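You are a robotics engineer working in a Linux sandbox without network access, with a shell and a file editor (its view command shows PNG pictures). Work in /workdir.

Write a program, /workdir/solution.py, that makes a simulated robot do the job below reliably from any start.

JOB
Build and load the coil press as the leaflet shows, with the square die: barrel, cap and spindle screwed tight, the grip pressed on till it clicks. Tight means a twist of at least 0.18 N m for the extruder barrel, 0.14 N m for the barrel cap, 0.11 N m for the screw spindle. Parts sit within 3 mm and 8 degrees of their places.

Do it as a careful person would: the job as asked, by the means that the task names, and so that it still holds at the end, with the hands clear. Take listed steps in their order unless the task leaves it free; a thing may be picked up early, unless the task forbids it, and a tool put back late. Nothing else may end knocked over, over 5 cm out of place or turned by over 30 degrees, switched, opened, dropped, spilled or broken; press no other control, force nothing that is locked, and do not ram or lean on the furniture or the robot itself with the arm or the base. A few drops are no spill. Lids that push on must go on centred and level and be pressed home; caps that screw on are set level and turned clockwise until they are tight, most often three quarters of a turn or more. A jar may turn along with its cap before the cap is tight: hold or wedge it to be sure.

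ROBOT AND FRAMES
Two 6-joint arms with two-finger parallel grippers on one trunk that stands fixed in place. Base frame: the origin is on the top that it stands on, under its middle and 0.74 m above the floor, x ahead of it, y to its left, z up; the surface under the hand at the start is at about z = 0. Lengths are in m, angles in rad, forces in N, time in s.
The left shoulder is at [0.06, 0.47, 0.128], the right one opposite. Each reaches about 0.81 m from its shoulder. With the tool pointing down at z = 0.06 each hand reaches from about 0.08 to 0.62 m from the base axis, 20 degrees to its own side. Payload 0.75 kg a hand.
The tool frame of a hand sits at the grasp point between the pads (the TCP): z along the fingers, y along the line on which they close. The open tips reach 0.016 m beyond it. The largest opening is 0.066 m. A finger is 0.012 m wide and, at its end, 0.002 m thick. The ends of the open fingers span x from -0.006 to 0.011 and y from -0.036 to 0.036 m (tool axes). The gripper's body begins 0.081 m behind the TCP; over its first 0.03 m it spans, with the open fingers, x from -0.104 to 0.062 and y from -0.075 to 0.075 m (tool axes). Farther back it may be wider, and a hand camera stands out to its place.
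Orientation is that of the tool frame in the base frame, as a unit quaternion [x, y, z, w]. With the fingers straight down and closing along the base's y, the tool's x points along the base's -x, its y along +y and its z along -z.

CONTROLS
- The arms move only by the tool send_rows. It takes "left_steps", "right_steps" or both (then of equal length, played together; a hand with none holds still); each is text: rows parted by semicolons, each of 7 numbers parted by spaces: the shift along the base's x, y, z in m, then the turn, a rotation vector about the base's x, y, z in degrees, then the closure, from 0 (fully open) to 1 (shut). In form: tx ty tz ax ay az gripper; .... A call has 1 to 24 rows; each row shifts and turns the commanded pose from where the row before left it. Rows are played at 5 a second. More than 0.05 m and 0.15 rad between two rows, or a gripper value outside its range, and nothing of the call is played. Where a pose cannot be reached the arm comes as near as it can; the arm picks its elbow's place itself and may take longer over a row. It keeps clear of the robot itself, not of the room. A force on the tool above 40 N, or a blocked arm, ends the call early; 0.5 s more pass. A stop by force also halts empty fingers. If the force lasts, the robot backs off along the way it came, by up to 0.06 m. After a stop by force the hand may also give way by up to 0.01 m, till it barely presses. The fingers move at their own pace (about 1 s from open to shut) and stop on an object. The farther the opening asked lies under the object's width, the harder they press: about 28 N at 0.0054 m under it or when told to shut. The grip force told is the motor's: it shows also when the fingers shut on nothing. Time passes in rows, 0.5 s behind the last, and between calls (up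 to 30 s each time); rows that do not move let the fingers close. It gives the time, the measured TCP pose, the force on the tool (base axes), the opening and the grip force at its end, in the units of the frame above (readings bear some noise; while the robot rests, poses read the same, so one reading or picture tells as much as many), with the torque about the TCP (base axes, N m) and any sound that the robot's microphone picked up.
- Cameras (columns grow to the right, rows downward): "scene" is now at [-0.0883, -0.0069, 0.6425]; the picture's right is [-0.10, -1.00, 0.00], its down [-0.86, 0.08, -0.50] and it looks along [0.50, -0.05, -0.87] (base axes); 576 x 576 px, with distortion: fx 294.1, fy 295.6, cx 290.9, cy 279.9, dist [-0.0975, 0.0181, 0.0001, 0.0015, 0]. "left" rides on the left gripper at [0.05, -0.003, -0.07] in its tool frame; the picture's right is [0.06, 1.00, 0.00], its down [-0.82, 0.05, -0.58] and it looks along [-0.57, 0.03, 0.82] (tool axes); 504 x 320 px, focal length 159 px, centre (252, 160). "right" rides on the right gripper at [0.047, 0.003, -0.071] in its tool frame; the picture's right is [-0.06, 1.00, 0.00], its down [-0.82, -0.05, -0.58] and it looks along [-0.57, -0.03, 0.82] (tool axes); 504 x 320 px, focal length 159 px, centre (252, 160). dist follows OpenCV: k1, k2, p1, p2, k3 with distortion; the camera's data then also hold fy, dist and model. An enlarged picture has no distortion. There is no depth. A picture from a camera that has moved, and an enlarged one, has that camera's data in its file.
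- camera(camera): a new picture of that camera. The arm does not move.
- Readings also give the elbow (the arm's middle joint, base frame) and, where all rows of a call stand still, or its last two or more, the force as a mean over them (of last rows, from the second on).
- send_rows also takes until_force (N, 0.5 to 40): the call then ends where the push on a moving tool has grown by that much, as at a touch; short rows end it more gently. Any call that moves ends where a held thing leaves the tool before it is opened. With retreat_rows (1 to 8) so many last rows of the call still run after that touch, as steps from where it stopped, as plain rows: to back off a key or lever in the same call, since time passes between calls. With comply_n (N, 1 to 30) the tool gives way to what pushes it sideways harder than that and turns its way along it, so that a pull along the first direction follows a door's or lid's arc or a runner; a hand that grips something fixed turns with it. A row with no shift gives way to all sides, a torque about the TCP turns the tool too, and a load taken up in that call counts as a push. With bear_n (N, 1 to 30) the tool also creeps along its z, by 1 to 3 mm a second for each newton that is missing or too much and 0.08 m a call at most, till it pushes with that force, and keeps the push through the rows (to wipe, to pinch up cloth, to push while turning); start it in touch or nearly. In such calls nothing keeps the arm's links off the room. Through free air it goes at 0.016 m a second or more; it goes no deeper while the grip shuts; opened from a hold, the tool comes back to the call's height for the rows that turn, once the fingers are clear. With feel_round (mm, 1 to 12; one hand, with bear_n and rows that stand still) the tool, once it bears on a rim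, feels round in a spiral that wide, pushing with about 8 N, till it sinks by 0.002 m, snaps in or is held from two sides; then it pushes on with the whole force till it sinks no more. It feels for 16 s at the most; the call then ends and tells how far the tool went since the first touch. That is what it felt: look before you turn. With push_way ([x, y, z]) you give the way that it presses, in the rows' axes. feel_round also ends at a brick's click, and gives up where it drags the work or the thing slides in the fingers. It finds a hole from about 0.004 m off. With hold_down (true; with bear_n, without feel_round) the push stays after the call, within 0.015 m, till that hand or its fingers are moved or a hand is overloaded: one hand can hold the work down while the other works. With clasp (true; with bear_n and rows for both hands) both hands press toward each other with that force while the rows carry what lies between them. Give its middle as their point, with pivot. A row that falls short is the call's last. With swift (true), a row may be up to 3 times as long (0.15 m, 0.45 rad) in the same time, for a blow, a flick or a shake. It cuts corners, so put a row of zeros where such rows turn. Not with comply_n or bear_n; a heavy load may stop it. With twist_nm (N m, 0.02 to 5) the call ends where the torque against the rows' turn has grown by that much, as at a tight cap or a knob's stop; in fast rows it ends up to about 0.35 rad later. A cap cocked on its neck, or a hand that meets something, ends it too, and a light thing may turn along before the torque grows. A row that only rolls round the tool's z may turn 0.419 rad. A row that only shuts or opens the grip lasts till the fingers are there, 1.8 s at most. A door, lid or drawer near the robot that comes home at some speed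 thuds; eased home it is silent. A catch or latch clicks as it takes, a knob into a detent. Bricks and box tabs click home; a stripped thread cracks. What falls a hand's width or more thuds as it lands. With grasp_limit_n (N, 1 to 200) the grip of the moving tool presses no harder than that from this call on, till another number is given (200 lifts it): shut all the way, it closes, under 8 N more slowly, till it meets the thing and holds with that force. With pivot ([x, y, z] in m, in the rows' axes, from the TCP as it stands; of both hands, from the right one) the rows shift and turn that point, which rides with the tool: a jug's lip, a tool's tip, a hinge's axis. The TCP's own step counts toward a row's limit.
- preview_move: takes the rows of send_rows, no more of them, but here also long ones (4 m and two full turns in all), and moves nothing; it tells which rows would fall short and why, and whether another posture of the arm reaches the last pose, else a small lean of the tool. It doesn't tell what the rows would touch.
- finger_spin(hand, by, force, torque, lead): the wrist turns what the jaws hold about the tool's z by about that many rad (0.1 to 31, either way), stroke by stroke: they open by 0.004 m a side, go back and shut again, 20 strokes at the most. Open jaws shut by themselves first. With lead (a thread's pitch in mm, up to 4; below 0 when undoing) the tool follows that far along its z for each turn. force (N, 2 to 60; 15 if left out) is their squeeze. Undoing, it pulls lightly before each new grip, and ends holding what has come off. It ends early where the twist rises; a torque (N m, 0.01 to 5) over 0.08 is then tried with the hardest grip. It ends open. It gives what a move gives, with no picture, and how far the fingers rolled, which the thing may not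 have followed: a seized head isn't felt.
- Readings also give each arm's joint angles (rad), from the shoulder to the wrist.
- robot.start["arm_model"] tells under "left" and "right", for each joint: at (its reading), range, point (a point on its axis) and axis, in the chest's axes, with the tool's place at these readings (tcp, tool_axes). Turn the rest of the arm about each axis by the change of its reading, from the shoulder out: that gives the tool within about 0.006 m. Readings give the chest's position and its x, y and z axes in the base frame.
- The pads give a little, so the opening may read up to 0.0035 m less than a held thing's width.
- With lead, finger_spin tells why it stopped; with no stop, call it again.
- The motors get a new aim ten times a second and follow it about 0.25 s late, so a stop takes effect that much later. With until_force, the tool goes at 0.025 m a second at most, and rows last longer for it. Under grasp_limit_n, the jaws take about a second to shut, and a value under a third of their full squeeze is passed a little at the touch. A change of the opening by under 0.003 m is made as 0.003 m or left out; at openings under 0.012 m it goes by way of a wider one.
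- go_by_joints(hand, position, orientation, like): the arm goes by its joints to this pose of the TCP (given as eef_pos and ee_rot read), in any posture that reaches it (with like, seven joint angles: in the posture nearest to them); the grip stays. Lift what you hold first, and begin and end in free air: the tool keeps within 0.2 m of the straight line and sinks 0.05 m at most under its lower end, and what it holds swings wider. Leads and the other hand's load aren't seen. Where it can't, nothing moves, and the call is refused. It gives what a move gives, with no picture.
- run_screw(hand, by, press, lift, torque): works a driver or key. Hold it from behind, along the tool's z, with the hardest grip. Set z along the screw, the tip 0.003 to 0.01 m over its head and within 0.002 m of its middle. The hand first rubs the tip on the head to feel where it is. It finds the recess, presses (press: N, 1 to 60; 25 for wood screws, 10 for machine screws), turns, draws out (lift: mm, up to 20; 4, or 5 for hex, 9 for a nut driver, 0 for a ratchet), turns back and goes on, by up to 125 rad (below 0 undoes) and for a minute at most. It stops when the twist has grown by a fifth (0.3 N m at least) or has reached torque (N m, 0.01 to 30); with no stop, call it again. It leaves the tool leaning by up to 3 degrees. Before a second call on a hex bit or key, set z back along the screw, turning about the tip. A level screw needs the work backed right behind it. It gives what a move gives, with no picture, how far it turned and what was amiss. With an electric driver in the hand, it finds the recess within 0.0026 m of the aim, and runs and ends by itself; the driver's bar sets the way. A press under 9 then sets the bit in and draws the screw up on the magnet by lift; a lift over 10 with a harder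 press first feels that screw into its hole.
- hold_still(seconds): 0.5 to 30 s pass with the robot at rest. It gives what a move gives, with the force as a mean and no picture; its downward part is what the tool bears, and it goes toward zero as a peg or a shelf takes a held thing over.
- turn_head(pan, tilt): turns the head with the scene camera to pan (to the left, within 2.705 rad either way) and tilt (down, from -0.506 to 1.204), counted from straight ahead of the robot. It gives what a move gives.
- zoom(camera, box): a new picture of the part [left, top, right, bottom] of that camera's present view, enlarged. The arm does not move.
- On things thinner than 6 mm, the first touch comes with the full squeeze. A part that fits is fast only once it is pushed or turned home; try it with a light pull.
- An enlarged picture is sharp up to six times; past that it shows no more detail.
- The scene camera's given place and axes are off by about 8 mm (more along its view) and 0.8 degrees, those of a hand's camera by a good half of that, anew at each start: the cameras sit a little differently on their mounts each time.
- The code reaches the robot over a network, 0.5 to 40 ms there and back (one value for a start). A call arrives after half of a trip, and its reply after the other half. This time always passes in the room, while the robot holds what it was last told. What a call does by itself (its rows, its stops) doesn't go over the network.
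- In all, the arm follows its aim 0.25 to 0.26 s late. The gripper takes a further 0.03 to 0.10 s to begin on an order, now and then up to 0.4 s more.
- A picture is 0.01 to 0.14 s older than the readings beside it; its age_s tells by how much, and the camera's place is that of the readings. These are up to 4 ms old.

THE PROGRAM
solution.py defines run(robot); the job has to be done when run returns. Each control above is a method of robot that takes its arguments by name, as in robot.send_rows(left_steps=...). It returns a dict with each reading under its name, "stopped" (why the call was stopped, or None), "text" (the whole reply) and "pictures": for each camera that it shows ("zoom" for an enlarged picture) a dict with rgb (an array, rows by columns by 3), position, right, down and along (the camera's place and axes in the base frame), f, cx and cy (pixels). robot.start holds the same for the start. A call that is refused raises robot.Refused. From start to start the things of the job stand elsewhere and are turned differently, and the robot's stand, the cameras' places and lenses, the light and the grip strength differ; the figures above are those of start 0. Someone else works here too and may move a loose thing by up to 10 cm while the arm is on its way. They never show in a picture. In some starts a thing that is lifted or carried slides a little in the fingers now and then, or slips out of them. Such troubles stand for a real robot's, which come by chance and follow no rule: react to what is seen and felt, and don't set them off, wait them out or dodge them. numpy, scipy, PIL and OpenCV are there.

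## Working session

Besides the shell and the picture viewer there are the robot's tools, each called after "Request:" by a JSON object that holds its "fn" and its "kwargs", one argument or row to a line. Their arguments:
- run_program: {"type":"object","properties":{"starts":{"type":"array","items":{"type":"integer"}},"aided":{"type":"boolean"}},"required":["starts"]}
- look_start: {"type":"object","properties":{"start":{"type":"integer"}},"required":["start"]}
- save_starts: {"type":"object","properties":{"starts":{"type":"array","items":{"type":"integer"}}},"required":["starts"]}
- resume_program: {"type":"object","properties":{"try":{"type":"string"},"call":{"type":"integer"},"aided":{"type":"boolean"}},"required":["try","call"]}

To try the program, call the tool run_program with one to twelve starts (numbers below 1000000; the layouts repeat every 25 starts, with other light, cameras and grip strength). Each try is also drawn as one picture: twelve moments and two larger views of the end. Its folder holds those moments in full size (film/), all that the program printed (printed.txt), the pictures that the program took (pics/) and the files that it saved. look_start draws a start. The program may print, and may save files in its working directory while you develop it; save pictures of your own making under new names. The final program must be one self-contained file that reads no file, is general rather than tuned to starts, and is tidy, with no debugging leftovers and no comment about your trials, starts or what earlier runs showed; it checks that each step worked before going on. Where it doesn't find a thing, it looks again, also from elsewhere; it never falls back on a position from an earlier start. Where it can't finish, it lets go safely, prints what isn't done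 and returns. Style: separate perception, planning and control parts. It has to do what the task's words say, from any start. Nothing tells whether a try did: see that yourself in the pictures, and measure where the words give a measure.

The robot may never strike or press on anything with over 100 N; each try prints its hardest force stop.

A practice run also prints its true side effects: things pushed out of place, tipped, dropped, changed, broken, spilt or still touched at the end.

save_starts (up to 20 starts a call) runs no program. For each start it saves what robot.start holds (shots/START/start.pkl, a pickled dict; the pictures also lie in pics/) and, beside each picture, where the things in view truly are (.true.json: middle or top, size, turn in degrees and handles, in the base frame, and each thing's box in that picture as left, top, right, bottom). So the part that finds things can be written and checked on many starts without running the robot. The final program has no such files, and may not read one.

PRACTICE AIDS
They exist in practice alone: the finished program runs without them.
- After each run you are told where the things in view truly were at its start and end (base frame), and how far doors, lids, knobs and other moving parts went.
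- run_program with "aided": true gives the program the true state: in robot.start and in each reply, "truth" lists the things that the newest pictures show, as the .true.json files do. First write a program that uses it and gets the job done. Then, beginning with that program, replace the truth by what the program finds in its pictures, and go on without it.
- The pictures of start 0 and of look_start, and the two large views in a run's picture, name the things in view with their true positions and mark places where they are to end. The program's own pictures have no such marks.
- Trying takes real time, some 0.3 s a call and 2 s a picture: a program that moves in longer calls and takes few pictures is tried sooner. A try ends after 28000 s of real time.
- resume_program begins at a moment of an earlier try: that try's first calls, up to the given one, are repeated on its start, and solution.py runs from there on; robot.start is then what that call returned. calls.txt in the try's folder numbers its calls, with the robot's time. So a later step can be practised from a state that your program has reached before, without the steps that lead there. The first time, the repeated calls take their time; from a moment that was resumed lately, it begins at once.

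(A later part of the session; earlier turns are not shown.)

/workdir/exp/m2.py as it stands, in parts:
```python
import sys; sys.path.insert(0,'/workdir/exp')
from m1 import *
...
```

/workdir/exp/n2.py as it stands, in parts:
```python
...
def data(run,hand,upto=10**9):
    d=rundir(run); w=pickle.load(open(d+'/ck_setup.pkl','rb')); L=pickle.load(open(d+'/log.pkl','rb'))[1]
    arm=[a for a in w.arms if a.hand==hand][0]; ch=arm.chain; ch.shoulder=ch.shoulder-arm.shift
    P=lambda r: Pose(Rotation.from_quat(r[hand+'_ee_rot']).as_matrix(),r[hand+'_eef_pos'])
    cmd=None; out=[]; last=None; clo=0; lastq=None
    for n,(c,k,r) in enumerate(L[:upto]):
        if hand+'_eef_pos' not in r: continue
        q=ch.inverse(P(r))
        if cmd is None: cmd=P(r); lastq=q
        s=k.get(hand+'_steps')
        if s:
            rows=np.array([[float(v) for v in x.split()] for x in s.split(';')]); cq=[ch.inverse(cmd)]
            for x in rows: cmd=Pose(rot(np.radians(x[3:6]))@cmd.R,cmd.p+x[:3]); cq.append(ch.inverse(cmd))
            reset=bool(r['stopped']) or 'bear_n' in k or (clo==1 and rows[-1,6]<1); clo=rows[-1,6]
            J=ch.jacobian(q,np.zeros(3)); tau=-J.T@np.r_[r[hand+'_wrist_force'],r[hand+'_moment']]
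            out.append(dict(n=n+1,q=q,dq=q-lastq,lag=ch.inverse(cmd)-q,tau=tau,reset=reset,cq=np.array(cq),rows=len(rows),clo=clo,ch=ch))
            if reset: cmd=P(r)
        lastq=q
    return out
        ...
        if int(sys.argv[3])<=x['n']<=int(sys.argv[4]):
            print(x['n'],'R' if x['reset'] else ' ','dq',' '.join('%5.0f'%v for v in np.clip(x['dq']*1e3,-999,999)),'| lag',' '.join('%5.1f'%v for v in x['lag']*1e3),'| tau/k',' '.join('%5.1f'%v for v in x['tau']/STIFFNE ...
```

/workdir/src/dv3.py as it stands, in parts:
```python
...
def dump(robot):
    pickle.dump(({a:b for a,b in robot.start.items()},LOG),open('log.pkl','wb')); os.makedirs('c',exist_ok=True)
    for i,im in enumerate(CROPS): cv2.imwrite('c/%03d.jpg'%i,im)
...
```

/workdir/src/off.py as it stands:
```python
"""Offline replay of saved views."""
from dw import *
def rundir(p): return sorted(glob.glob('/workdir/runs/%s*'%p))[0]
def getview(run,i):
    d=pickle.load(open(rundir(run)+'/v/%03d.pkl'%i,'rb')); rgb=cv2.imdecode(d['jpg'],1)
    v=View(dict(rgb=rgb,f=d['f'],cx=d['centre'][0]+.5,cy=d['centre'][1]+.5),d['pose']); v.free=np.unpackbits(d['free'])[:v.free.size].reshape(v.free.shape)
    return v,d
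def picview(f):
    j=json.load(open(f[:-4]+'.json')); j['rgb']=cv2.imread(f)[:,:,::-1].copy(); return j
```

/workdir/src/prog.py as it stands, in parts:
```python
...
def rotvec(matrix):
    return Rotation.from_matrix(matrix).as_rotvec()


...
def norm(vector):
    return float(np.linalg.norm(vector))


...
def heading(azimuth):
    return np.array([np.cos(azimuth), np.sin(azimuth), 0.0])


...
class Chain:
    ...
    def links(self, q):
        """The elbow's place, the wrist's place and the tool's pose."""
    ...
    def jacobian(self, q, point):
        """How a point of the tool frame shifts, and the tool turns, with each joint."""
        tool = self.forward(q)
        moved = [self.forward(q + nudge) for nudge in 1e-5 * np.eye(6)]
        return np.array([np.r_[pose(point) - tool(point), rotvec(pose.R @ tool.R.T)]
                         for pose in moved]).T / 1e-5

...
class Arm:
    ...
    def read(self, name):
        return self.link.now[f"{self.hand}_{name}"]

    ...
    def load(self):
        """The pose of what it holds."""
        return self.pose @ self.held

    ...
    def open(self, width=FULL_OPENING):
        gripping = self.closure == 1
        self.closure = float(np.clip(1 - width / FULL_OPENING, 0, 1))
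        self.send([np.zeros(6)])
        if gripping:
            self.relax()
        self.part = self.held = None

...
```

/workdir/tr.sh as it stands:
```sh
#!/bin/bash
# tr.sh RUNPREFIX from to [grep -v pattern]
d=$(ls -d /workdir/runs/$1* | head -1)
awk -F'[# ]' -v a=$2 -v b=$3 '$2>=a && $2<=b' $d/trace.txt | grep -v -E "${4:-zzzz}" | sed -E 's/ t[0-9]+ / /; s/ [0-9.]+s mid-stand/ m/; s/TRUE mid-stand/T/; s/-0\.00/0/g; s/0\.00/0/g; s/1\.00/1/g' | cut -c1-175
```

```bash
cd /workdir; sed -i "s/J=ch.jacobian(q,np.zeros(3)); tau=-J.T@np.r_\[r\[hand+'_wrist_force'\],r\[hand+'_moment'\]\]/J=ch.jacobian(q,-ch.hand*Z); tau=-J.T@np.r_[r[hand+'_wrist_force'],r[hand+'_moment']]/" exp/n2.py; sed -i "s/for v in x\['lag'\]\*1e3)/for v in x['lag'][:3]*1e3)/; s/for v in x\['tau'\]\/STIFFNESS\*1e3))/for v in x['tau']\/STIFFNESS*1e3),'st %.2f'%x['ch'].stretch(x['ch'].forward(x['q'])))/" exp/n2.py; python exp/n2.py 050_start125 right 64 123
```

```text
65   dq     0     1    -1    -0     1     0 | lag   6.9  -6.9  18.7 | tau/k  11.2   6.1  -4.4   0.4  -2.3   2.1 st 0.80
66   dq  -433    37   -46    40   579   999 | lag   1.2  16.7 -20.4 | tau/k   0.2   6.3  -8.7   0.4   8.9   2.5 st 0.81
67   dq   -16     1     1     2    14    54 | lag   1.1  18.5 -24.3 | tau/k  -5.3   6.0  -9.4  -0.5   9.3   2.5 st 0.81
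69   dq    -4     4    -5     4     0     1 | lag   4.8  14.5 -19.3 | tau/k  -3.5   4.5   1.5   0.5 -10.6   6.2 st 0.81
70   dq   209  -171   469  -597  -611   999 | lag   4.6 -19.8  -6.9 | tau/k   5.3 -12.2   6.6  -1.1  -9.0  -6.9 st 0.65
72   dq     5    57    52  -114  -106   129 | lag   1.7  22.7 -14.4 | tau/k   8.1   5.8   6.4  -0.9  -9.6  -4.2 st 0.64
73   dq    -3    17     0    -5     0    17 | lag  -4.8  18.6 -12.0 | tau/k   0.9   7.9   6.4  -0.8  -6.1  -5.2 st 0.64
74   dq    -2     1     1    -1    -2    -0 | lag  -2.8  18.0 -12.7 | tau/k  -3.1   4.7   2.8   0.5  -7.9   2.2 st 0.63
75   dq    -0   -75   -53   123   102  -148 | lag   3.7 -18.5 -20.7 | tau/k   0.1 -12.0  -8.9   1.0   9.2   4.6 st 0.66
77   dq   183   337  -758   612   179  -999 | lag   6.7   6.2 -16.7 | tau/k  -1.2   6.0  -9.2   1.1  10.0   3.8 st 0.89
79   dq    70    14    56   -61   -54   110 | lag   6.4  12.8 -11.7 | tau/k   8.9   9.8   7.7  -0.6 -10.1  -1.5 st 0.87
81   dq  -126    20     8   472    14  -266 | lag  -0.4   8.8 -15.7 | tau/k  -7.3   8.2   1.1   0.6   9.7   2.3 st 0.87
82   dq    -3     1     1     7    -7    -9 | lag   0.8   8.1 -16.7 | tau/k  -9.1   7.1   4.9   1.2  -9.9   5.4 st 0.87
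83   dq    -0    10     5    -2   -15    -7 | lag   4.8   5.7  -3.8 | tau/k   1.7   8.3   6.3   0.6 -10.7   3.2 st 0.87
84   dq    15    -1     8   -18   -13    19 | lag  12.3 -28.0  -6.3 | tau/k  33.1 -12.4   3.9  -0.3  -8.6   2.4 st 0.87
85   dq    58     0     6  -216   -35   122 | lag   9.0 -32.2  -9.1 | tau/k  15.8 -12.1   4.6  -0.4 -10.3   1.1 st 0.87
86   dq    36    -2     3  -145    -3    79 | lag   6.5 -25.2  -7.9 | tau/k   4.2 -12.2   4.8  -0.6  -7.4   0.9 st 0.87
88 R dq    11    -1     2     8    -2     2 | lag  -4.2 -24.0  -9.5 | tau/k -32.2 -13.5   3.2   0.5  -9.2   4.9 st 0.87
89   dq   -11   -66   -74   -14   118     5 | lag   7.9 -20.9   5.9 | tau/k   4.2 -13.2  -9.4  -0.8   8.5  -3.9 st 0.88
90   dq     0    -1    -2    -1     0    -0 | lag   7.8 -20.4   7.8 | tau/k  -4.7 -16.7  -7.1   0.9  -0.3   4.5 st 0.88
91   dq   -26  -159   287   -49  -136   999 | lag  -5.3 -38.9  83.3 | tau/k   3.4 -14.8   6.2   0.7  -9.5   4.5 st 0.81
92   dq   -14   -54    92    -2   -39   619 | lag   5.1 -38.6  95.5 | tau/k  -2.3 -13.4   6.9  -0.5  -7.0  -0.3 st 0.78
94   dq    -0    -1     1     0    -0    -0 | lag   5.2 -37.6  94.3 | tau/k  -6.5 -12.5   6.0  -0.8  -6.7  -3.5 st 0.78
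95   dq    -5    18   -19    17   -25    -7 | lag   1.3   7.1  72.2 | tau/k  -8.6   5.5  -9.9   0.2 -10.7  -0.6 st 0.79
97   dq    -2     2    -3     2    -5    -4 | lag   3.1   5.4  74.9 | tau/k   0.1   6.1  -3.0  -0.3  -2.0   0.5 st 0.79
98   dq   -92   282  -462   407   421  -999 | lag  -1.1  24.3  14.1 | tau/k -10.8   7.7  -7.0   1.0   7.5  -0.7 st 0.91
99   dq   -32    89  -145   135   131  -746 | lag   9.0  23.2   6.3 | tau/k -12.1   8.9  -6.2   1.3   9.1  -0.6 st 0.94
101   dq    -1    18    93    26   -84   -71 | lag  10.2  31.4   1.2 | tau/k  -9.1  11.0   8.0   1.5 -11.0  -0.2 st 0.92
102   dq    -1     3     4    -1    -1    -4 | lag  10.7  28.9   2.1 | tau/k  -5.4  11.8   5.4   1.0  -7.4   0.7 st 0.92
103   dq    -3     4     0     9    -1    -8 | lag  10.3  25.0   2.2 | tau/k  -4.3   6.9   1.2   1.0  -6.3  -2.4 st 0.92
104   dq    -5    -0     6    23    -2   -12 | lag   9.3  25.1  -3.7 | tau/k  -8.7   5.5   3.7   1.2   1.7   0.3 st 0.92
105   dq    -0    -1    -0     5    -0    -3 | lag   9.6  25.2 -17.8 | tau/k -21.3   2.9  -2.2   1.7  -9.7   3.7 st 0.92
106   dq     1     0   -11   -16     4     9 | lag  15.6  24.7 -14.8 | tau/k  15.2   5.5  -7.4  -0.8   9.2   0.6 st 0.92
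107   dq     4     2    -3    -6     3     6 | lag  16.4  23.2 -13.2 | tau/k  19.7   1.0  -2.9  -1.1   4.7  -5.1 st 0.92
108   dq     2    -0    -4    -9     2    -2 | lag  14.5  23.2  -9.2 | tau/k  -2.4   1.5   0.1   0.1  -6.8   9.6 st 0.92
109   dq     2   -10   -92   -27    93    83 | lag  15.4 -25.5   8.1 | tau/k  -0.3 -14.2  -8.7   0.1   9.3   2.4 st 0.94
112   dq   249  -335   559  -999  -554   999 | lag   6.8 -16.6  19.6 | tau/k   6.1 -14.7   5.8  -0.6 -10.9  -1.5 st 0.80
114   dq    36   160  -177     1    16    33 | lag   4.8  26.8  -3.5 | tau/k  11.0   6.1 -10.1   0.1   7.9   1.5 st 0.85
116   dq  -116   -51   156   461  -263  -255 | lag   1.0 -18.0  15.9 | tau/k -11.9 -15.6   5.4  -0.4  -9.3  -3.4 st 0.81
117   dq    -0    -9     2    -1     0     2 | lag   1.4 -18.2  15.0 | tau/k -23.6 -15.5   4.7   0.5  -8.4   2.6 st 0.81
118   dq     4     1    17   -38   -27    34 | lag   3.7  25.9  11.3 | tau/k  13.9   4.4   6.3  -1.3  -9.6  -7.3 st 0.81
119   dq    23     7   -21   -44     8    57 | lag   2.9  31.9  -5.7 | tau/k  23.7   9.9  -7.1  -0.6   9.0  -4.4 st 0.81
120   dq    45    34   -64  -251   117   145 | lag   4.8  29.0   0.0 | tau/k  22.3   8.3  -8.5  -0.7   8.7  -4.1 st 0.83
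121   dq    25    27   -32  -107    71    42 | lag   7.9  30.3  -3.3 | tau/k  19.5   6.9  -7.3  -0.9   8.3  -4.0 st 0.84
123   dq     2   -24   -44    31    63   -50 | lag   4.7 -23.4   3.6 | tau/k  -2.4 -15.9  -9.9   0.2   8.3  -0.0 st 0.85
```

```bash
cd /workdir; cat > exp/n3.py <<'E'
import sys; sys.path.insert(0,'/workdir/exp')
from n2 import *
np.set_printoptions(linewidth=200,precision=1,suppress=True)
R={j:[] for j in range(6)}
for run in ['050_start%d'%s for s in (125,126,128,133,135,140)]:
  for hand in('left','right'):
    D=data(run,hand); loc={j:[] for j in range(6)}
    for a,b in zip(D,D[1:]):
        if a['reset'] or b['reset'] or np.abs(b['dq'][:3]).max()>.13 or np.abs(b['dq']).max()>.3: continue
        for j in range(6):
            # final direction of the command
            def way(x):
                d=np.diff(x['cq'][:,j]); d=d[np.abs(d)>1e-5]; return np.sign(d[-1]) if len(d) else 0
            if abs(a['dq'][j])>.008 and abs(b['dq'][j])>.008 and way(a)==np.sign(a['dq'][j]) and way(b)==np.sign(b['dq'][j]):
                s=(way(b)-way(a))/2
                ch=b['ch']; e,w,t=ch.links(b['q']); out=norm((t.p-ch.shoulder)[:2])
                rec=(s,(b['lag']-a['lag'])[j]*1e3,(b['tau']-a['tau'])[j],out,b['clo'],way(b),b['rows'])
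                R[j].append(rec); loc[j].append(rec)
    s=''
    for j in range(6):
        A=np.array([r for r in loc[j] if r[0]]); s+=' | n%3d %5.1f+-%4.1f'%(len(A),np.median(A[:,0]*A[:,1])/2,np.subtract(*np.percentile(A[:,0]*A[:,1],[84,16]))/4) if len(A) else ' | -'
    print(run[-3:],hand[0],s)
pickle.dump(R,open('/tmp/R.pkl','wb'))
for j in (1,2,4):
    A=np.array(R[j]); 
    for lo,hi in((0,.4),(.4,.5),(.5,.57),(.57,.63),(.63,.9)):
      for sg in (1,-1,0):
        B=A[(A[:,0]==sg)&(A[:,3]>lo)&(A[:,3]<hi)]
        if len(B)>3: print('j',j,'out',lo,'sign',sg,'n',len(B),'dlag',np.percentile(B[:,1],[10,50,90]),'dtau',np.round(np.percentile(B[:,2],[10,50,90]),2),'corr %.2f'%np.corrcoef(B[:,1],B[:,2])[0,1])
E
python exp/n3.py
```

```text
125 l  | n  2   2.0+- 0.4 | n  1  18.5+- 0.0 | n  7   7.2+- 3.8 | n  4   1.7+- 1.7 | n  4   1.4+- 2.3 | n  5   2.3+- 1.2
125 r  | n  3   2.1+- 1.3 | n 10  23.1+- 3.3 | n 34   8.1+- 4.5 | n 35   0.6+- 2.9 | n 18   0.3+- 2.2 | n 28   0.1+- 2.3
126 l  | - | n  3  20.5+- 1.8 | n  9   4.4+- 1.9 | n  5   2.5+- 0.8 | n  2  -1.1+- 1.3 | n  3   2.2+- 0.5
126 r  | n  1   2.9+- 0.0 | n  2  21.5+- 1.5 | n 27   7.4+- 3.4 | n 37   1.8+- 2.8 | n 20   0.4+- 2.7 | n 41   0.9+- 3.5
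128 l  | - | - | - | - | - | -
128 r  | - | n  4  21.2+- 2.2 | n  6   5.2+- 3.5 | n  6   0.9+- 3.0 | n  1   3.1+- 0.0 | n 10   1.6+- 3.5
133 l  | n  1   3.0+- 0.0 | n  2  12.4+- 0.7 | n  2   4.0+- 1.8 | n  2   1.0+- 0.8 | n  2   0.6+- 0.5 | n  5   0.2+- 1.7
133 r  | n  3   2.1+- 0.4 | n  5  18.3+- 1.3 | n 13   5.2+- 3.1 | n  7  -0.5+- 0.5 | n  5  -0.8+- 2.8 | n  5   2.1+- 1.5
135 l  | - | - | - | - | - | -
135 r  | - | n  3  20.4+- 2.1 | n  4   9.0+- 1.3 | n 19  -0.2+- 3.0 | n  5   1.9+- 3.3 | n 21   1.0+- 3.6
140 l  | n  4   2.5+- 0.6 | n  5  20.7+- 1.9 | n 30   6.6+- 3.1 | n 33  -0.4+- 3.2 | n 14   0.6+- 2.6 | n 34   1.0+- 3.3
140 r  | n  2   1.2+- 0.5 | n  1  17.8+- 0.0 | n  3   3.9+- 2.4 | n  5   1.0+- 1.8 | - | n  3   1.8+- 0.7
j 1 out 0 sign 1 n 4 dlag [28.7 32.8 35.4] dtau [2.7 3.5 3.8] corr 0.28
j 1 out 0 sign 0 n 36 dlag [-3.5  0.5  6.1] dtau [-0.3  0.1  0.5] corr 0.05
j 1 out 0.4 sign 1 n 9 dlag [36.7 38.8 41.3] dtau [4.4 5.1 5.3] corr 0.30
j 1 out 0.4 sign 0 n 32 dlag [-3.7 -1.   7.2] dtau [-0.6  0.1  1.3] corr 0.54
j 1 out 0.5 sign 1 n 6 dlag [39.4 46.2 53.9] dtau [4.9 5.7 6. ] corr 0.57
j 1 out 0.5 sign 0 n 52 dlag [-4.2  1.4  5.2] dtau [-0.4  0.1  0.7] corr 0.09
j 1 out 0.57 sign 1 n 8 dlag [34.1 41.3 49.8] dtau [4.9 6.  6.5] corr 0.41
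j 1 out 0.57 sign -1 n 6 dlag [-52.1 -49.2 -43.5] dtau [-7.4 -6.5 -5.9] corr -0.28
j 1 out 0.57 sign 0 n 115 dlag [-3.5  1.   6.9] dtau [-0.5  0.1  1. ] corr 0.50
j 1 out 0.63 sign 0 n 11 dlag [-1.1  1.   3.6] dtau [-0.2  0.1  0.6] corr 0.04
j 2 out 0 sign 0 n 28 dlag [-5.4  0.1  4.7] dtau [-0.2  0.   0.3] corr 0.06
j 2 out 0.4 sign 1 n 9 dlag [ 6.4  9.8 19.2] dtau [3.1 3.7 4. ] corr -0.09
j 2 out 0.4 sign -1 n 7 dlag [-20.2 -20.   -9.6] dtau [-4.2 -3.7 -3.2] corr 0.46
j 2 out 0.4 sign 0 n 25 dlag [-8.4 -3.1  6.7] dtau [-0.3  0.2  0.9] corr 0.08
j 2 out 0.5 sign 1 n 14 dlag [ 4.8  8.6 13.7] dtau [2.5 3.4 3.9] corr 0.58
j 2 out 0.5 sign 0 n 28 dlag [-9.7 -1.8  6. ] dtau [-0.3  0.1  0.9] corr -0.10
j 2 out 0.57 sign 1 n 39 dlag [-3.   9.4 19.3] dtau [1.7 3.2 3.9] corr 0.20
j 2 out 0.57 sign -1 n 49 dlag [-24.3 -18.8 -11.4] dtau [-4.9 -3.6 -2.4] corr 0.18
j 2 out 0.57 sign 0 n 94 dlag [-6.   2.3 10.6] dtau [-0.4  0.1  1. ] corr 0.04
j 2 out 0.63 sign 1 n 8 dlag [ 4.8 14.1 18. ] dtau [1.8 2.8 3.5] corr 0.49
j 2 out 0.63 sign 0 n 8 dlag [-7.6  0.7 19.8] dtau [-0.5 -0.   1.4] corr -0.46
j 4 out 0 sign -1 n 4 dlag [-11.2  -2.    1.7] dtau [-0.7 -0.6 -0.5] corr 0.80
j 4 out 0 sign 0 n 36 dlag [-5.4  0.2  5. ] dtau [-0.1  0.   0.1] corr 0.44
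j 4 out 0.4 sign -1 n 6 dlag [-7.2 -2.4  1.2] dtau [-0.7 -0.6 -0.5] corr 0.30
j 4 out 0.4 sign 0 n 46 dlag [-7.7 -0.3  8.6] dtau [-0.1 -0.   0.1] corr 0.30
j 4 out 0.5 sign -1 n 5 dlag [-8.  -1.4  8.4] dtau [-0.8 -0.7 -0.2] corr 0.15
j 4 out 0.5 sign 0 n 60 dlag [-4.8  0.8  8.2] dtau [-0.2 -0.   0.4] corr 0.02
j 4 out 0.57 sign 1 n 24 dlag [-4.2  1.3  6.4] dtau [0.1 0.6 0.7] corr 0.33
j 4 out 0.57 sign -1 n 24 dlag [-10.    0.6   6. ] dtau [-0.7 -0.6 -0.4] corr 0.07
j 4 out 0.57 sign 0 n 100 dlag [-10.3   0.5   6.8] dtau [-0.1  0.   0.2] corr 0.17
j 4 out 0.63 sign 0 n 11 dlag [-5.  -1.2 10.2] dtau [-0.3 -0.   0.2] corr 0.01
```

```bash
cd /workdir; python - <<'E'
import re
s=open('exp/n2.py').read()
s=s.replace("out.append(dict(n=n+1,","out.append(dict(lagp=cmd.p-P(r).p,lagr=rotvec(cmd.R@P(r).R.T),seg=seg,n=n+1,").replace("if reset: cmd=P(r)","if reset: cmd=P(r); seg+=1").replace("cmd=None;","cmd=None; seg=0;")
open('exp/n2.py','w').write(s)
E
cat > exp/n4.py <<'E'
import sys; sys.path.insert(0,'/workdir/exp')
from n2 import *
np.set_printoptions(linewidth=200,precision=1,suppress=True)
def way(x,j):
    d=np.diff(x['cq'][:,j]); d=d[np.abs(d)>1e-5]
    if not len(d): return 0,0
    s=np.sign(d[-1]); k=len(d)
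    while k and np.sign(d[k-1])==s: k-=1
    return s,abs(d[k:].sum())
rows=[]
for run in ['050_start%d'%s for s in (125,126,128,133,135,140)]+['049_start%d'%s for s in (100,101,103,108,110)]:
  for hand in('left','right'):
    for x in data(run,hand):
        if x['reset']: continue
        W=[way(x,j) for j in range(6)]; s=np.array([w[0] for w in W]); run_=np.array([w[1] for w in W])
        if run_[1]<.06 or run_[2]<.03 or run_[0]<.01: continue
        ch=x['ch']; e,w,t=ch.links(x['q']); o=heading(ch.sense*x['q'][0])
        rows.append(dict(run=run,hand=hand,seg=x['seg'],n=x['n'],s=s,J=ch.jacobian(x['q'],np.zeros(3)),lag=x['lagp'],lagr=x['lagr'],xe=(e-ch.shoulder)@o,xw=(w-ch.shoulder)@o,xt=(t.p-ch.shoulder)@o,o=o,clo=x['clo'],tau=x['tau'],rows=x['rows']))
pickle.dump(rows,open('/tmp/rows.pkl','wb')); print(len(rows),sum(r['seg']==0 for r in rows))
E
python exp/n4.py; cat > exp/n5.py <<'E'
import sys; sys.path.insert(0,'/workdir/src')
from off import *
np.set_printoptions(linewidth=200,precision=1,suppress=True)
rows=pickle.load(open('/tmp/rows.pkl','rb'))
# friction torque levels from the force reading
for j in (1,2):
    F=np.array([[1,r['xe'],r['xw']-r['xe'],r['xt']-r['xw']] for r in rows]); s=np.array([r['s'][j] for r in rows]); so=np.array([r['s'][3-j] for r in rows]); s4=np.array([r['s'][4] for r in rows])
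    A=np.column_stack([F*s[:,None],F,so,s4]); y=np.array([r['tau'][j] for r in rows])
    f=least_squares(lambda p:A@p-y,np.zeros(A.shape[1]),loss='soft_l1',f_scale=.2); print('tau',j,np.round(f.x*10,1),'res',np.median(np.abs(f.fun)))
def fit(R,name):
    A=[];y=[]
    for r in R:
        B=np.array([r['o'],np.cross(Z,r['o']),Z]); J=B@r['J'][:3]; s=r['s']; f=np.array([1,r['xe'],r['xw']-r['xe'],r['xt']-r['xw']])
        A.append(np.column_stack([J[:,0]*s[0],*(J[:,1]*s[1]*v for v in f),*(J[:,1]*v for v in f),*(J[:,2]*s[2]*v for v in f[[0,2,3]]),*(J[:,2]*v for v in f[[0,2,3]]),J[:,3]*s[3],J[:,4]*s[4],J[:,4]])); y.append(B@r['lag'])
    A=np.vstack(A); y=np.concatenate(y)*1e3
    f=least_squares(lambda p:np.r_[A@p-y,p*.01],np.zeros(A.shape[1]),loss='soft_l1',f_scale=1); p=f.x; res=f.fun[:len(y)].reshape(-1,3)
    print(name,len(R),'waist',p[0:1],'sh play',p[1:5],'droop',p[5:9],'el play',p[9:12],'droop',p[12:15],'wr',p[15:],'res',np.percentile(np.abs(res),[50,90],axis=0).ravel())
    return res
fit([r for r in rows if r['seg']==0],'seg0'); R=[r for r in rows if r['seg']>0]; res=fit(R,'later')
E
python exp/n5.py
```

```text
1473 312
tau 1 [  2.   41.9  55.8  24.5   2.5 -12.7 -28.4   3.9  -0.2   0.7] res 0.23476152006833306
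tau 2 [ 24.   -5.4 -17.5 -10.8  -6.3   6.4  12.1   0.1   1.3   0.3] res 0.21789124196939857
seg0 312 waist [2.7] sh play [-11.3  32.1  94.4  -1.3] droop [ 33.9 -96.4 -92.7  20.9] el play [-27.2 136.9 -27.9] droop [-48.4 161.7 -86.2] wr [1.6 3.4 3.1] res [0.9 0.9 1.3 2.6 2.4 3. ]
later 1161 waist [2.8] sh play [-72.9   9.  279.4  59.5] droop [ 102.8  -36.5 -346.2  -67.1] el play [ 23.8 -49.4 -12.7] droop [-34.  123.2 -16.2] wr [2.7 6.2 2.6] res [ 1.   1.4  3.4  2.9  4.  12.2]
```

```bash
cd /workdir; cat > exp/n5.py <<'E'
import sys; sys.path.insert(0,'/workdir/src')
from off import *
np.set_printoptions(linewidth=200,precision=1,suppress=True)
rows=pickle.load(open('/tmp/rows.pkl','rb'))
def design(r,kind):
    J=r['J'][:3]; s=r['s']; g=.42*r['xe']+.56*(r['xw']-r['xe'])+.25*(r['xt']-r['xw']); g=r['xe']*.42+.42*(r['xw']-r['xe'])+.2*(r['xt']-r['xw'])
    base=[J[:,0]*s[0],J[:,1]*s[1],J[:,1],J[:,2]*s[2],J[:,2],J[:,3]*s[3],J[:,4]*s[4],J[:,4]]
    if kind>=1: base+=[J[:,1]*s[1]*(r['xw']-.45),J[:,1]*(r['xw']-.45)]
    if kind>=2: base+=[J[:,1]*s[1]*(r['xt']-r['xw']),J[:,1]*(r['xt']-r['xw']),J[:,2]*s[2]*(r['xt']-r['xw']),J[:,2]*(r['xt']-r['xw'])]
    if kind>=3: base+=[J[:,2]*s[2]*(r['xw']-r['xe']-.27),J[:,2]*(r['xw']-r['xe']-.27),J[:,4]*(r['xt']-r['xw']),J[:,4]*s[4]*(r['xt']-r['xw'])]
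    return np.column_stack(base)
pairs=[(a,b) for a,b in zip(rows,rows[1:]) if (a['run'],a['hand'],a['seg'])==(b['run'],b['hand'],b['seg']) and b['n']-a['n']<=4]
print(len(pairs))
for kind in range(4):
    A=np.vstack([np.array([b['o'],np.cross(Z,b['o']),Z])@(design(b,kind)-design(a,kind)) for a,b in pairs]); y=np.concatenate([np.array([b['o'],np.cross(Z,b['o']),Z])@(b['lag']-a['lag']) for a,b in pairs])*1e3
    f=least_squares(lambda p:np.r_[A@p-y,p*.02],np.zeros(A.shape[1]),loss='soft_l1',f_scale=1); p=f.x; res=f.fun[:len(y)].reshape(-1,3)
    print(kind,p,'res',np.percentile(np.abs(res),[50,90],axis=0).ravel())
p=np.array([2.2,16,-20.5,7.6,-6,2.4,2.8,0]); A=np.vstack([np.array([b['o'],np.cross(Z,b['o']),Z])@(design(b,0)-design(a,0)) for a,b in pairs]); r0=(A@p-y).reshape(-1,3)
print('now',np.percentile(np.abs(r0),[50,90],axis=0).ravel())
for run in sorted({b['run'] for a,b in pairs}):
  for h in ('left','right'):
    m=np.array([b['run']==run and b['hand']==h and a['s'][1]!=b['s'][1] for a,b in pairs]); sg=np.array([b['s'][1] for a,b in pairs])
    if m.sum()>5: print(run[-3:],h[0],m.sum(),'z err on reversal: now',np.percentile(r0[m,2]*sg[m],[16,50,84]),'new',np.percentile(res[m,2]*sg[m],[16,50,84]))
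E
python exp/n5.py
```

```text
683
0 [  2.1  17.4 -29.7   8.1 -10.1   2.    1.7  -1. ] res [1.2 0.8 1.3 2.9 2.1 4.7]
1 [  2.7  19.8 -22.8   8.4 -11.6   1.9   3.    6.2  33.2 -66.7] res [0.8 0.7 1.1 2.  2.  3.5]
2 [  2.9  18.7 -17.1   9.5 -10.6   1.8   2.8   8.7  28.3 -62.4  13.4 -29.9 -12.8 -15.5] res [0.8 0.8 0.9 1.9 2.  3.4]
3 [  2.9  18.8 -17.5   9.   -9.8   1.7   2.5   7.9  28.4 -61.8  12.4 -25.9 -12.7 -22.   23.7 -10.   10.1   3.1] res [0.8 0.8 0.9 1.9 2.  3.4]
now [1.  0.8 1.8 2.3 2.1 5.7]
103 l 26 z err on reversal: now [-2.9 -0.3  1.6] new [0.9 2.2 3.7]
103 r 46 z err on reversal: now [-4.5 -2.1  0.1] new [-1.7 -0.9  0.1]
108 l 29 z err on reversal: now [-11.6  -9.6  -0.4] new [-14.2 -12.2  -0.7]
108 r 10 z err on reversal: now [-3.  -1.1  0.5] new [-0.3  0.4  1. ]
125 r 24 z err on reversal: now [3.7 5.2 7. ] new [0.6 1.  2.2]
126 r 15 z err on reversal: now [-4.4  0.8  4.8] new [-1.2 -0.2  1.5]
133 r 6 z err on reversal: now [-3.7 -2.   2.6] new [-0.1  0.6  2.6]
135 r 6 z err on reversal: now [0.8 2.1 2.8] new [-0.4  0.2  0.6]
140 l 20 z err on reversal: now [-1.3  1.3  6.5] new [-0.1  0.8  1.6]
140 r 13 z err on reversal: now [-4.8 -3.9 -2.2] new [-1.8 -1.   0.5]
```

```bash
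cd /workdir; ./tr.sh 050_start133 115 150 "place |deliv|ferry|checkp|foot" | cut -c1-150; echo; ./tr.sh 050_start140 175 280 "place |deliv|ferry|checkp| stand \[|survey" | cut -c1-150
```

```text
#116 shut 200 op 35.3 F 33
#118  c24 l square die [127.4 193.2 60.2](0 0.01 1) e0.77 c1 s0.64 d [-0.4 0.0 0.4] m [-56.0 218.9 53.2] T [-49.0 219.0 53.0] y-90 t1
#118 held [3.2 0.1 20.5](0 0.01 -1) op 0.0353
#118 picked held [3.2 0.1 20.5](0 0.01 -1) op 0.0353
#121  c25 l stand [183.2 -25.4 11.4](-0.01 0.01 1) e0.68 c1 s0.60 d [-0.3 0.4 -0.1] 0.3s
#123  c26 l square die [183.8 -25.2 100.7](0 0.01 1) e0.78 c1 s0.67 d [-0.1 0.0 -0.1] m [1.0 -0.2 93.8] T [1.0 0.0 94.0] y180 t1
#123 held [3.2 0.1 20.6](0 0 -1) op 0.0353
#123 LEAD l square die lean 0 stretch 0.87 [0.0 0.0]
#133 led in [-0.2 0.5 64.6] tilt 0 F [  5. -16.  15.] op 35.7
#134  c27 l square die [182.7 -24.7 76.2](0 0.01 1) e0.67 c1 s0.59 d [0.0 -0.1 0.2] m [-0.2 0.4 69.3] T [0.0 0.0 70.0] y174 t0
#134   on press [0.3 0.1 64.8](0.01 0 1) yaw 179
#144  c28 r stand [182.5 -26.6 11.7](0.01 0 1) e0.50 c1 s0.50 d [-0.1 -1.4 0.3] 0.3s
#145  c29 r square die [182.7 -26.0 77.6](0 0 1) e0.55 c1 s0.47 d [-0.2 0.2 0.9] m [-0.2 0.2 70.4] T [0.0 0.0 70.0] y174 t0
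#145   on press [0.3 0.2 65.9](0 0 1) yaw -2
#146  c30 r square die [182.1 -28.5 89.1](-0.04 -0.38 0.93) e0.66 c1 s0.63 d [-1.0 -3.9 10.5] m [-1.0 -3.9 81.5] T [0.0 0.0 70.0] y174 t0
#146   on press [-2.2 0.8 77.4](-0.38 0.04 0.93) yaw -86
#146 >> The square die is not in its seat.
#149  c31 r square die [185.5 -29.2 94.4](-0.09 -0.24 0.97) e0.69 c0.93 s0.62 d [3.2 -0.1 5.5] m [2.1 -4.0 87.0] T [0.0 0.0 70.0] y174 t0
#149 PICK r square die cost 0.2 lean 0 tool [ 0.09  0.24 -0.97] -> [182.9 -26.3 79.7](0 0 1)

#175  c34 r square die [571.6 -297.0 14.2](0 0 1) e0.74 c1 s0.74 d [4.0 -2.9 -4.8] m [-30.3 -446.0 6.9] T [-25.0 -445.0 14.0] y89 t0
#176  c35 r round die [570.9 -367.5 14.9](-0.01 0.01 1) e0.81 c1 s0.47 d [4.4 -3.9 -4.4] m [-31.0 -516.5 7.6] T [-26.0 -515.0 14.0] y89 t0
#176 PICK r square die cost 1.3 lean 15 tool [ 0.25  0.07 -0.97] -> [391.7 -69.2 12.0](0 0 1)
#179  c36 r square die [570.9 -296.6 14.8](0.01 0 1) e0.73 c1 s0.71 d [-0.6 0.4 0.6] m [-30.9 -445.6 7.5] T [-25.0 -445.0 14.0] y89 t0
#182 shut 200 op 35.7 F 33
#184  c37 r square die [569.9 -296.4 50.3](0.03 0 1) e0.82 c1 s0.76 d [-0.1 1.1 0.5] m [-31.8 -445.4 43.0] T [-26.0 -444.0 48.0] y90 t1
#184 held [5.8 -0.1 22.2](-0.28 -0.01 -0.96) op 0.0357
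#184 picked held [5.8 -0.1 22.2](-0.28 -0.01 -0.96) op 0.0357
#184 LAY r square die [391.7 -69.2 12.0](0 0 1)
#185 STOP stopped in row 11 (right hand): the held thing left the tool; the commanded pose is now the measured one
#185 >> Trouble: stopped in row 11 (right hand): the held thing left the tool; the commanded pose is now the measured one.
#186 >> Trouble: the square die slipped out of the fingers.
#186 SEARCH square die
#198  c38 r square die [485.6 -167.5 9.0](0.01 -0.03 1) e0.81 c1 s0.81 d [7.2 -1.7 -9.4] m [-116.2 -316.7 1.7] T [-110.0 -317.0 8.0] y104 t0
#198 PICK r square die cost 1.3 lean 15 tool [ 0.22  0.13 -0.97] -> [391.7 -69.2 12.0](0 0 1)
#201  c39 r square die [486.6 -168.4 9.4](0.01 0 1) e0.77 c1 s0.73 d [1.6 -0.3 -1.6] m [-115.2 -317.4 2.2] T [-110.0 -317.0 8.0] y104 t0
#204 shut 200 op 35.7 F 33
#206  c40 r square die [487.3 -166.4 47.5](0.02 0 1) e0.83 c1 s0.77 d [0.9 0.8 -1.1] m [-114.4 -315.4 40.2] T [-109.0 -315.0 45.0] y104 t1
#206 held [4.7 -0.1 23.7](-0.27 -0.01 -0.96) op 0.0357
#206 picked held [4.7 -0.1 23.7](-0.27 -0.01 -0.96) op 0.0357
#206 LAY r square die [391.7 -69.2 12.0](0 0 1)
#208  c41 r square die [393.7 -68.0 55.6](0.02 -0.02 1) e0.77 c1 s0.71 d [-0.1 -0.1 0.2] m [-208.0 -217.1 48.3] T [-202.0 -217.0 52.0] y126 t1
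#208 held [4.8 0.0 23.5](-0.26 -0.02 -0.96) op 0.0357
#218  c42 l square die [397.0 -68.1 10.3](-0.02 -0.01 1) e0.80 c0.98 s0.78 d [4.4 -1.7 -1.0] m [-204.9 -217.1 3.0] T [-204.0 -215.0 8.0] y127 t0
#218 PICK l square die cost 0.8 lean 40 tool [ 0.08 -0.64 -0.77] -> [601.8 149.0 79.8](0 0 1)
#221  c43 l square die [396.1 -68.4 11.5](-0.02 0.01 1) e0.76 c1 s0.75 d [-0.4 -0.7 0.5] m [-205.8 -217.3 4.2] T [-204.0 -215.0 8.0] y127 t0
#231 shut 200 op 35.7 F 34
#233  c44 l square die [397.9 -67.8 42.9](-0.03 -0.01 1) e0.75 c1 s0.66 d [-0.0 0.0 0.3] m [-204.1 -216.9 35.6] T [-201.0 -215.0 39.0] y128 t2
#233 held [10.4 0.5 20.3](-0.64 -0.04 -0.77) op 0.0357
#233 picked held [10.4 0.5 20.3](-0.64 -0.04 -0.77) op 0.0357
#237  c46 l square die [601.3 150.2 101.1](0 0 1) e0.80 c1 s0.69 d [-0.1 0.2 0.0] m [-0.0 0.9 93.2] T [2.0 0.0 95.0] y173 t1
#237 held [10.6 0.7 20.1](-0.64 -0.05 -0.77) op 0.0357
#237 LEAD l square die lean 40 stretch 0.86 [0.0 0.0]
#238     foot [-2.6 2.1 74.9] aim [-2.0 1.5 78.0] tilt 0.15 F [-21  11  -4]
#239     foot [-1.8 1.5 76.7] aim [-2.0 1.5 77.3] tilt 0.16 F [-21  10  -4]
#240     foot [-3.7 2.2 66.7] aim [-2.0 1.5 68.0] tilt 0.16 F [ 20 -10   4]
#241     foot [-0.7 0.5 66.2] aim [2.0 -1.5 67.0] tilt 0.16 F [-23  14   0]
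#242     foot [0.2 -0.0 65.5] aim [0.8 -0.6 62.0] tilt 0.01 F [16 -9  4]
#242 led in [0.2 -0.0 65.5] tilt 0.01 F [16. -9.  4.] op 35.7
#243  c47 l square die [603.1 147.8 77.2](-0.05 0.04 1) e0.69 c1 s0.56 d [1.3 -1.3 -0.7] m [1.5 -1.3 69.3] T [1.0 0.0 72.0] y171 t2
#243   on press [-1.9 1.2 64.8](0.05 -0.03 1) yaw -90
#249  c48 l square die [599.7 148.4 78.5](0.04 -0.01 1) e0.58 c1 s0.47 d [-1.5 -0.8 1.1] m [-1.5 -0.8 70.6] T [1.0 0.0 71.0] y171 t1
#249   on press [1.5 1.0 66.1](-0.04 0 1) yaw 3
#250  c49 l square die [599.8 148.4 78.4](0.04 -0.01 1) e0.64 c1 s0.63 d [-1.4 -0.9 -0.5] m [-1.4 -0.9 70.5] T [1.0 0.0 71.0] y171 t1
#250   on press [1.4 1.0 66.0](-0.04 0 1) yaw -95
#250 >> The square die is not in its seat.
#253  c50 l square die [600.0 148.6 78.1](0.02 0 1) e0.71 c1 s0.73 d [0.1 0.2 -0.4] m [-1.3 -0.7 70.1] T [1.0 0.0 71.0] y171 t1
#253 PICK l square die cost 0.7 lean 40 tool [ 0.56 -0.32 -0.77] -> [601.4 149.3 80.4](0 0 1)
#257  c51 l square die [602.5 149.1 76.1](-0.01 0 1) e0.58 c1 s0.51 d [2.4 0.5 -1.9] m [1.1 -0.2 68.2] T [1.0 0.0 71.0] y171 t1
#259 shut 200 op 35.7 F 33
#261  c52 l square die [602.6 149.2 108.6](0 -0.01 1) e0.73 c1 s0.67 d [-1.3 0.5 0.9] m [1.3 -0.1 100.7] T [3.0 0.0 103.0] y171 t2
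#261 held [11.1 0.4 20.5](-0.64 -0.01 -0.77) op 0.0357
#261 picked held [11.1 0.4 20.5](-0.64 -0.01 -0.77) op 0.0357
#265  c54 l square die [603.0 149.4 112.3](-0.02 0.01 1) e0.72 c1 s0.65 d [-0.1 0.1 0.0] m [1.7 -0.1 105.4] T [4.0 0.0 106.0] y169 t1
#265 held [11.2 0.4 20.4](-0.64 -0.01 -0.77) op 0.0357
#265 LEAD l square die lean 40 stretch 0.86 [0.0 0.0]
#266     foot [-5.1 2.1 74.4] aim [-2.2 1.1 78.0] tilt 0.16 F [-20  12  -4]
#267     foot [-1.8 1.6 76.8] aim [-2.3 1.1 77.9] tilt 0.15 F [-17  12  -2]
#268     foot [-2.5 0.6 66.8] aim [-2.2 1.1 68.0] tilt 0.15 F [-6  4  3]
#269     foot [-1.0 0.1 66.8] aim [2.2 -1.1 67.0] tilt 0.16 F [-27  16   2]
#270     foot [0.5 -0.7 65.4] aim [0.9 -0.5 62.0] tilt 0 F [13 -7  6]
#270 led in [0.5 -0.7 65.4] tilt 0 F [13. -7.  6.] op 35.7
#271  c55 l square die [604.1 147.7 76.1](-0.02 0 1) e0.63 c1 s0.53 d [2.2 -1.2 -0.8] m [2.7 -1.8 69.2] T [2.0 0.0 71.0] y170 t1
#271   on press [-3.1 1.4 64.7](0.02 0 1) yaw -90
#277  c56 l square die [599.3 148.6 79.7](0.06 -0.03 1) e0.55 c1 s0.47 d [-1.8 -1.0 3.2] m [-1.8 -1.0 72.7] T [2.0 0.0 71.0] y170 t1
#277   on press [1.9 1.2 68.3](-0.06 0.02 1) yaw -0
#278  c57 l square die [599.4 148.1 79.1](0.06 0 1) e0.63 c1 s0.62 d [-1.6 -1.4 1.2] m [-1.6 -1.4 72.2] T [2.0 0.0 71.0] y170 t1
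#278   on press [1.7 1.6 67.7](-0.06 -0.01 1) yaw -97
#278 >> The square die is not in its seat.
```

```bash
cd /workdir; cat cr.py | head -20; python - <<'E'
import cv2,numpy as np,glob
def g(r,i): return cv2.imread(glob.glob('/workdir/runs/%s*'%r)[0]+'/c/%03d.jpg'%i)[:320,:504]
L=[g('050_start133',29),g('050_start133',30),g('050_start140',48),g('050_start140',47)]
cv2.imwrite('/workdir/view/a.png',np.vstack([np.hstack(L[:2]),np.hstack(L[2:])]))
E
```

```text
import sys,glob,cv2,numpy as np
d=sorted(glob.glob('/workdir/runs/%s'%(sys.argv[1] if '_' in sys.argv[1] else '%03d_*'%int(sys.argv[1]))))[0]
F=sorted(glob.glob(d+'/c/*.jpg')); idx=[]
for a in sys.argv[2:]:
    idx+=list(range(len(F)))[slice(*[int(x) if x else None for x in a.split(':')])] if ':' in a else [int(a)]
ims=[cv2.imread(F[i]) for i in idx]; nc=3 if len(ims)<=9 else 4
if nc==4: ims=[cv2.resize(i,None,fx=.75,fy=.75,interpolation=cv2.INTER_AREA) for i in ims]
ims+=[ims[0]*0]*(-len(ims)%nc); cv2.imwrite('/workdir/view/a.png',np.vstack([np.hstack(ims[j:j+nc]) for j in range(0,len(ims),nc)])); print(len(F))
```

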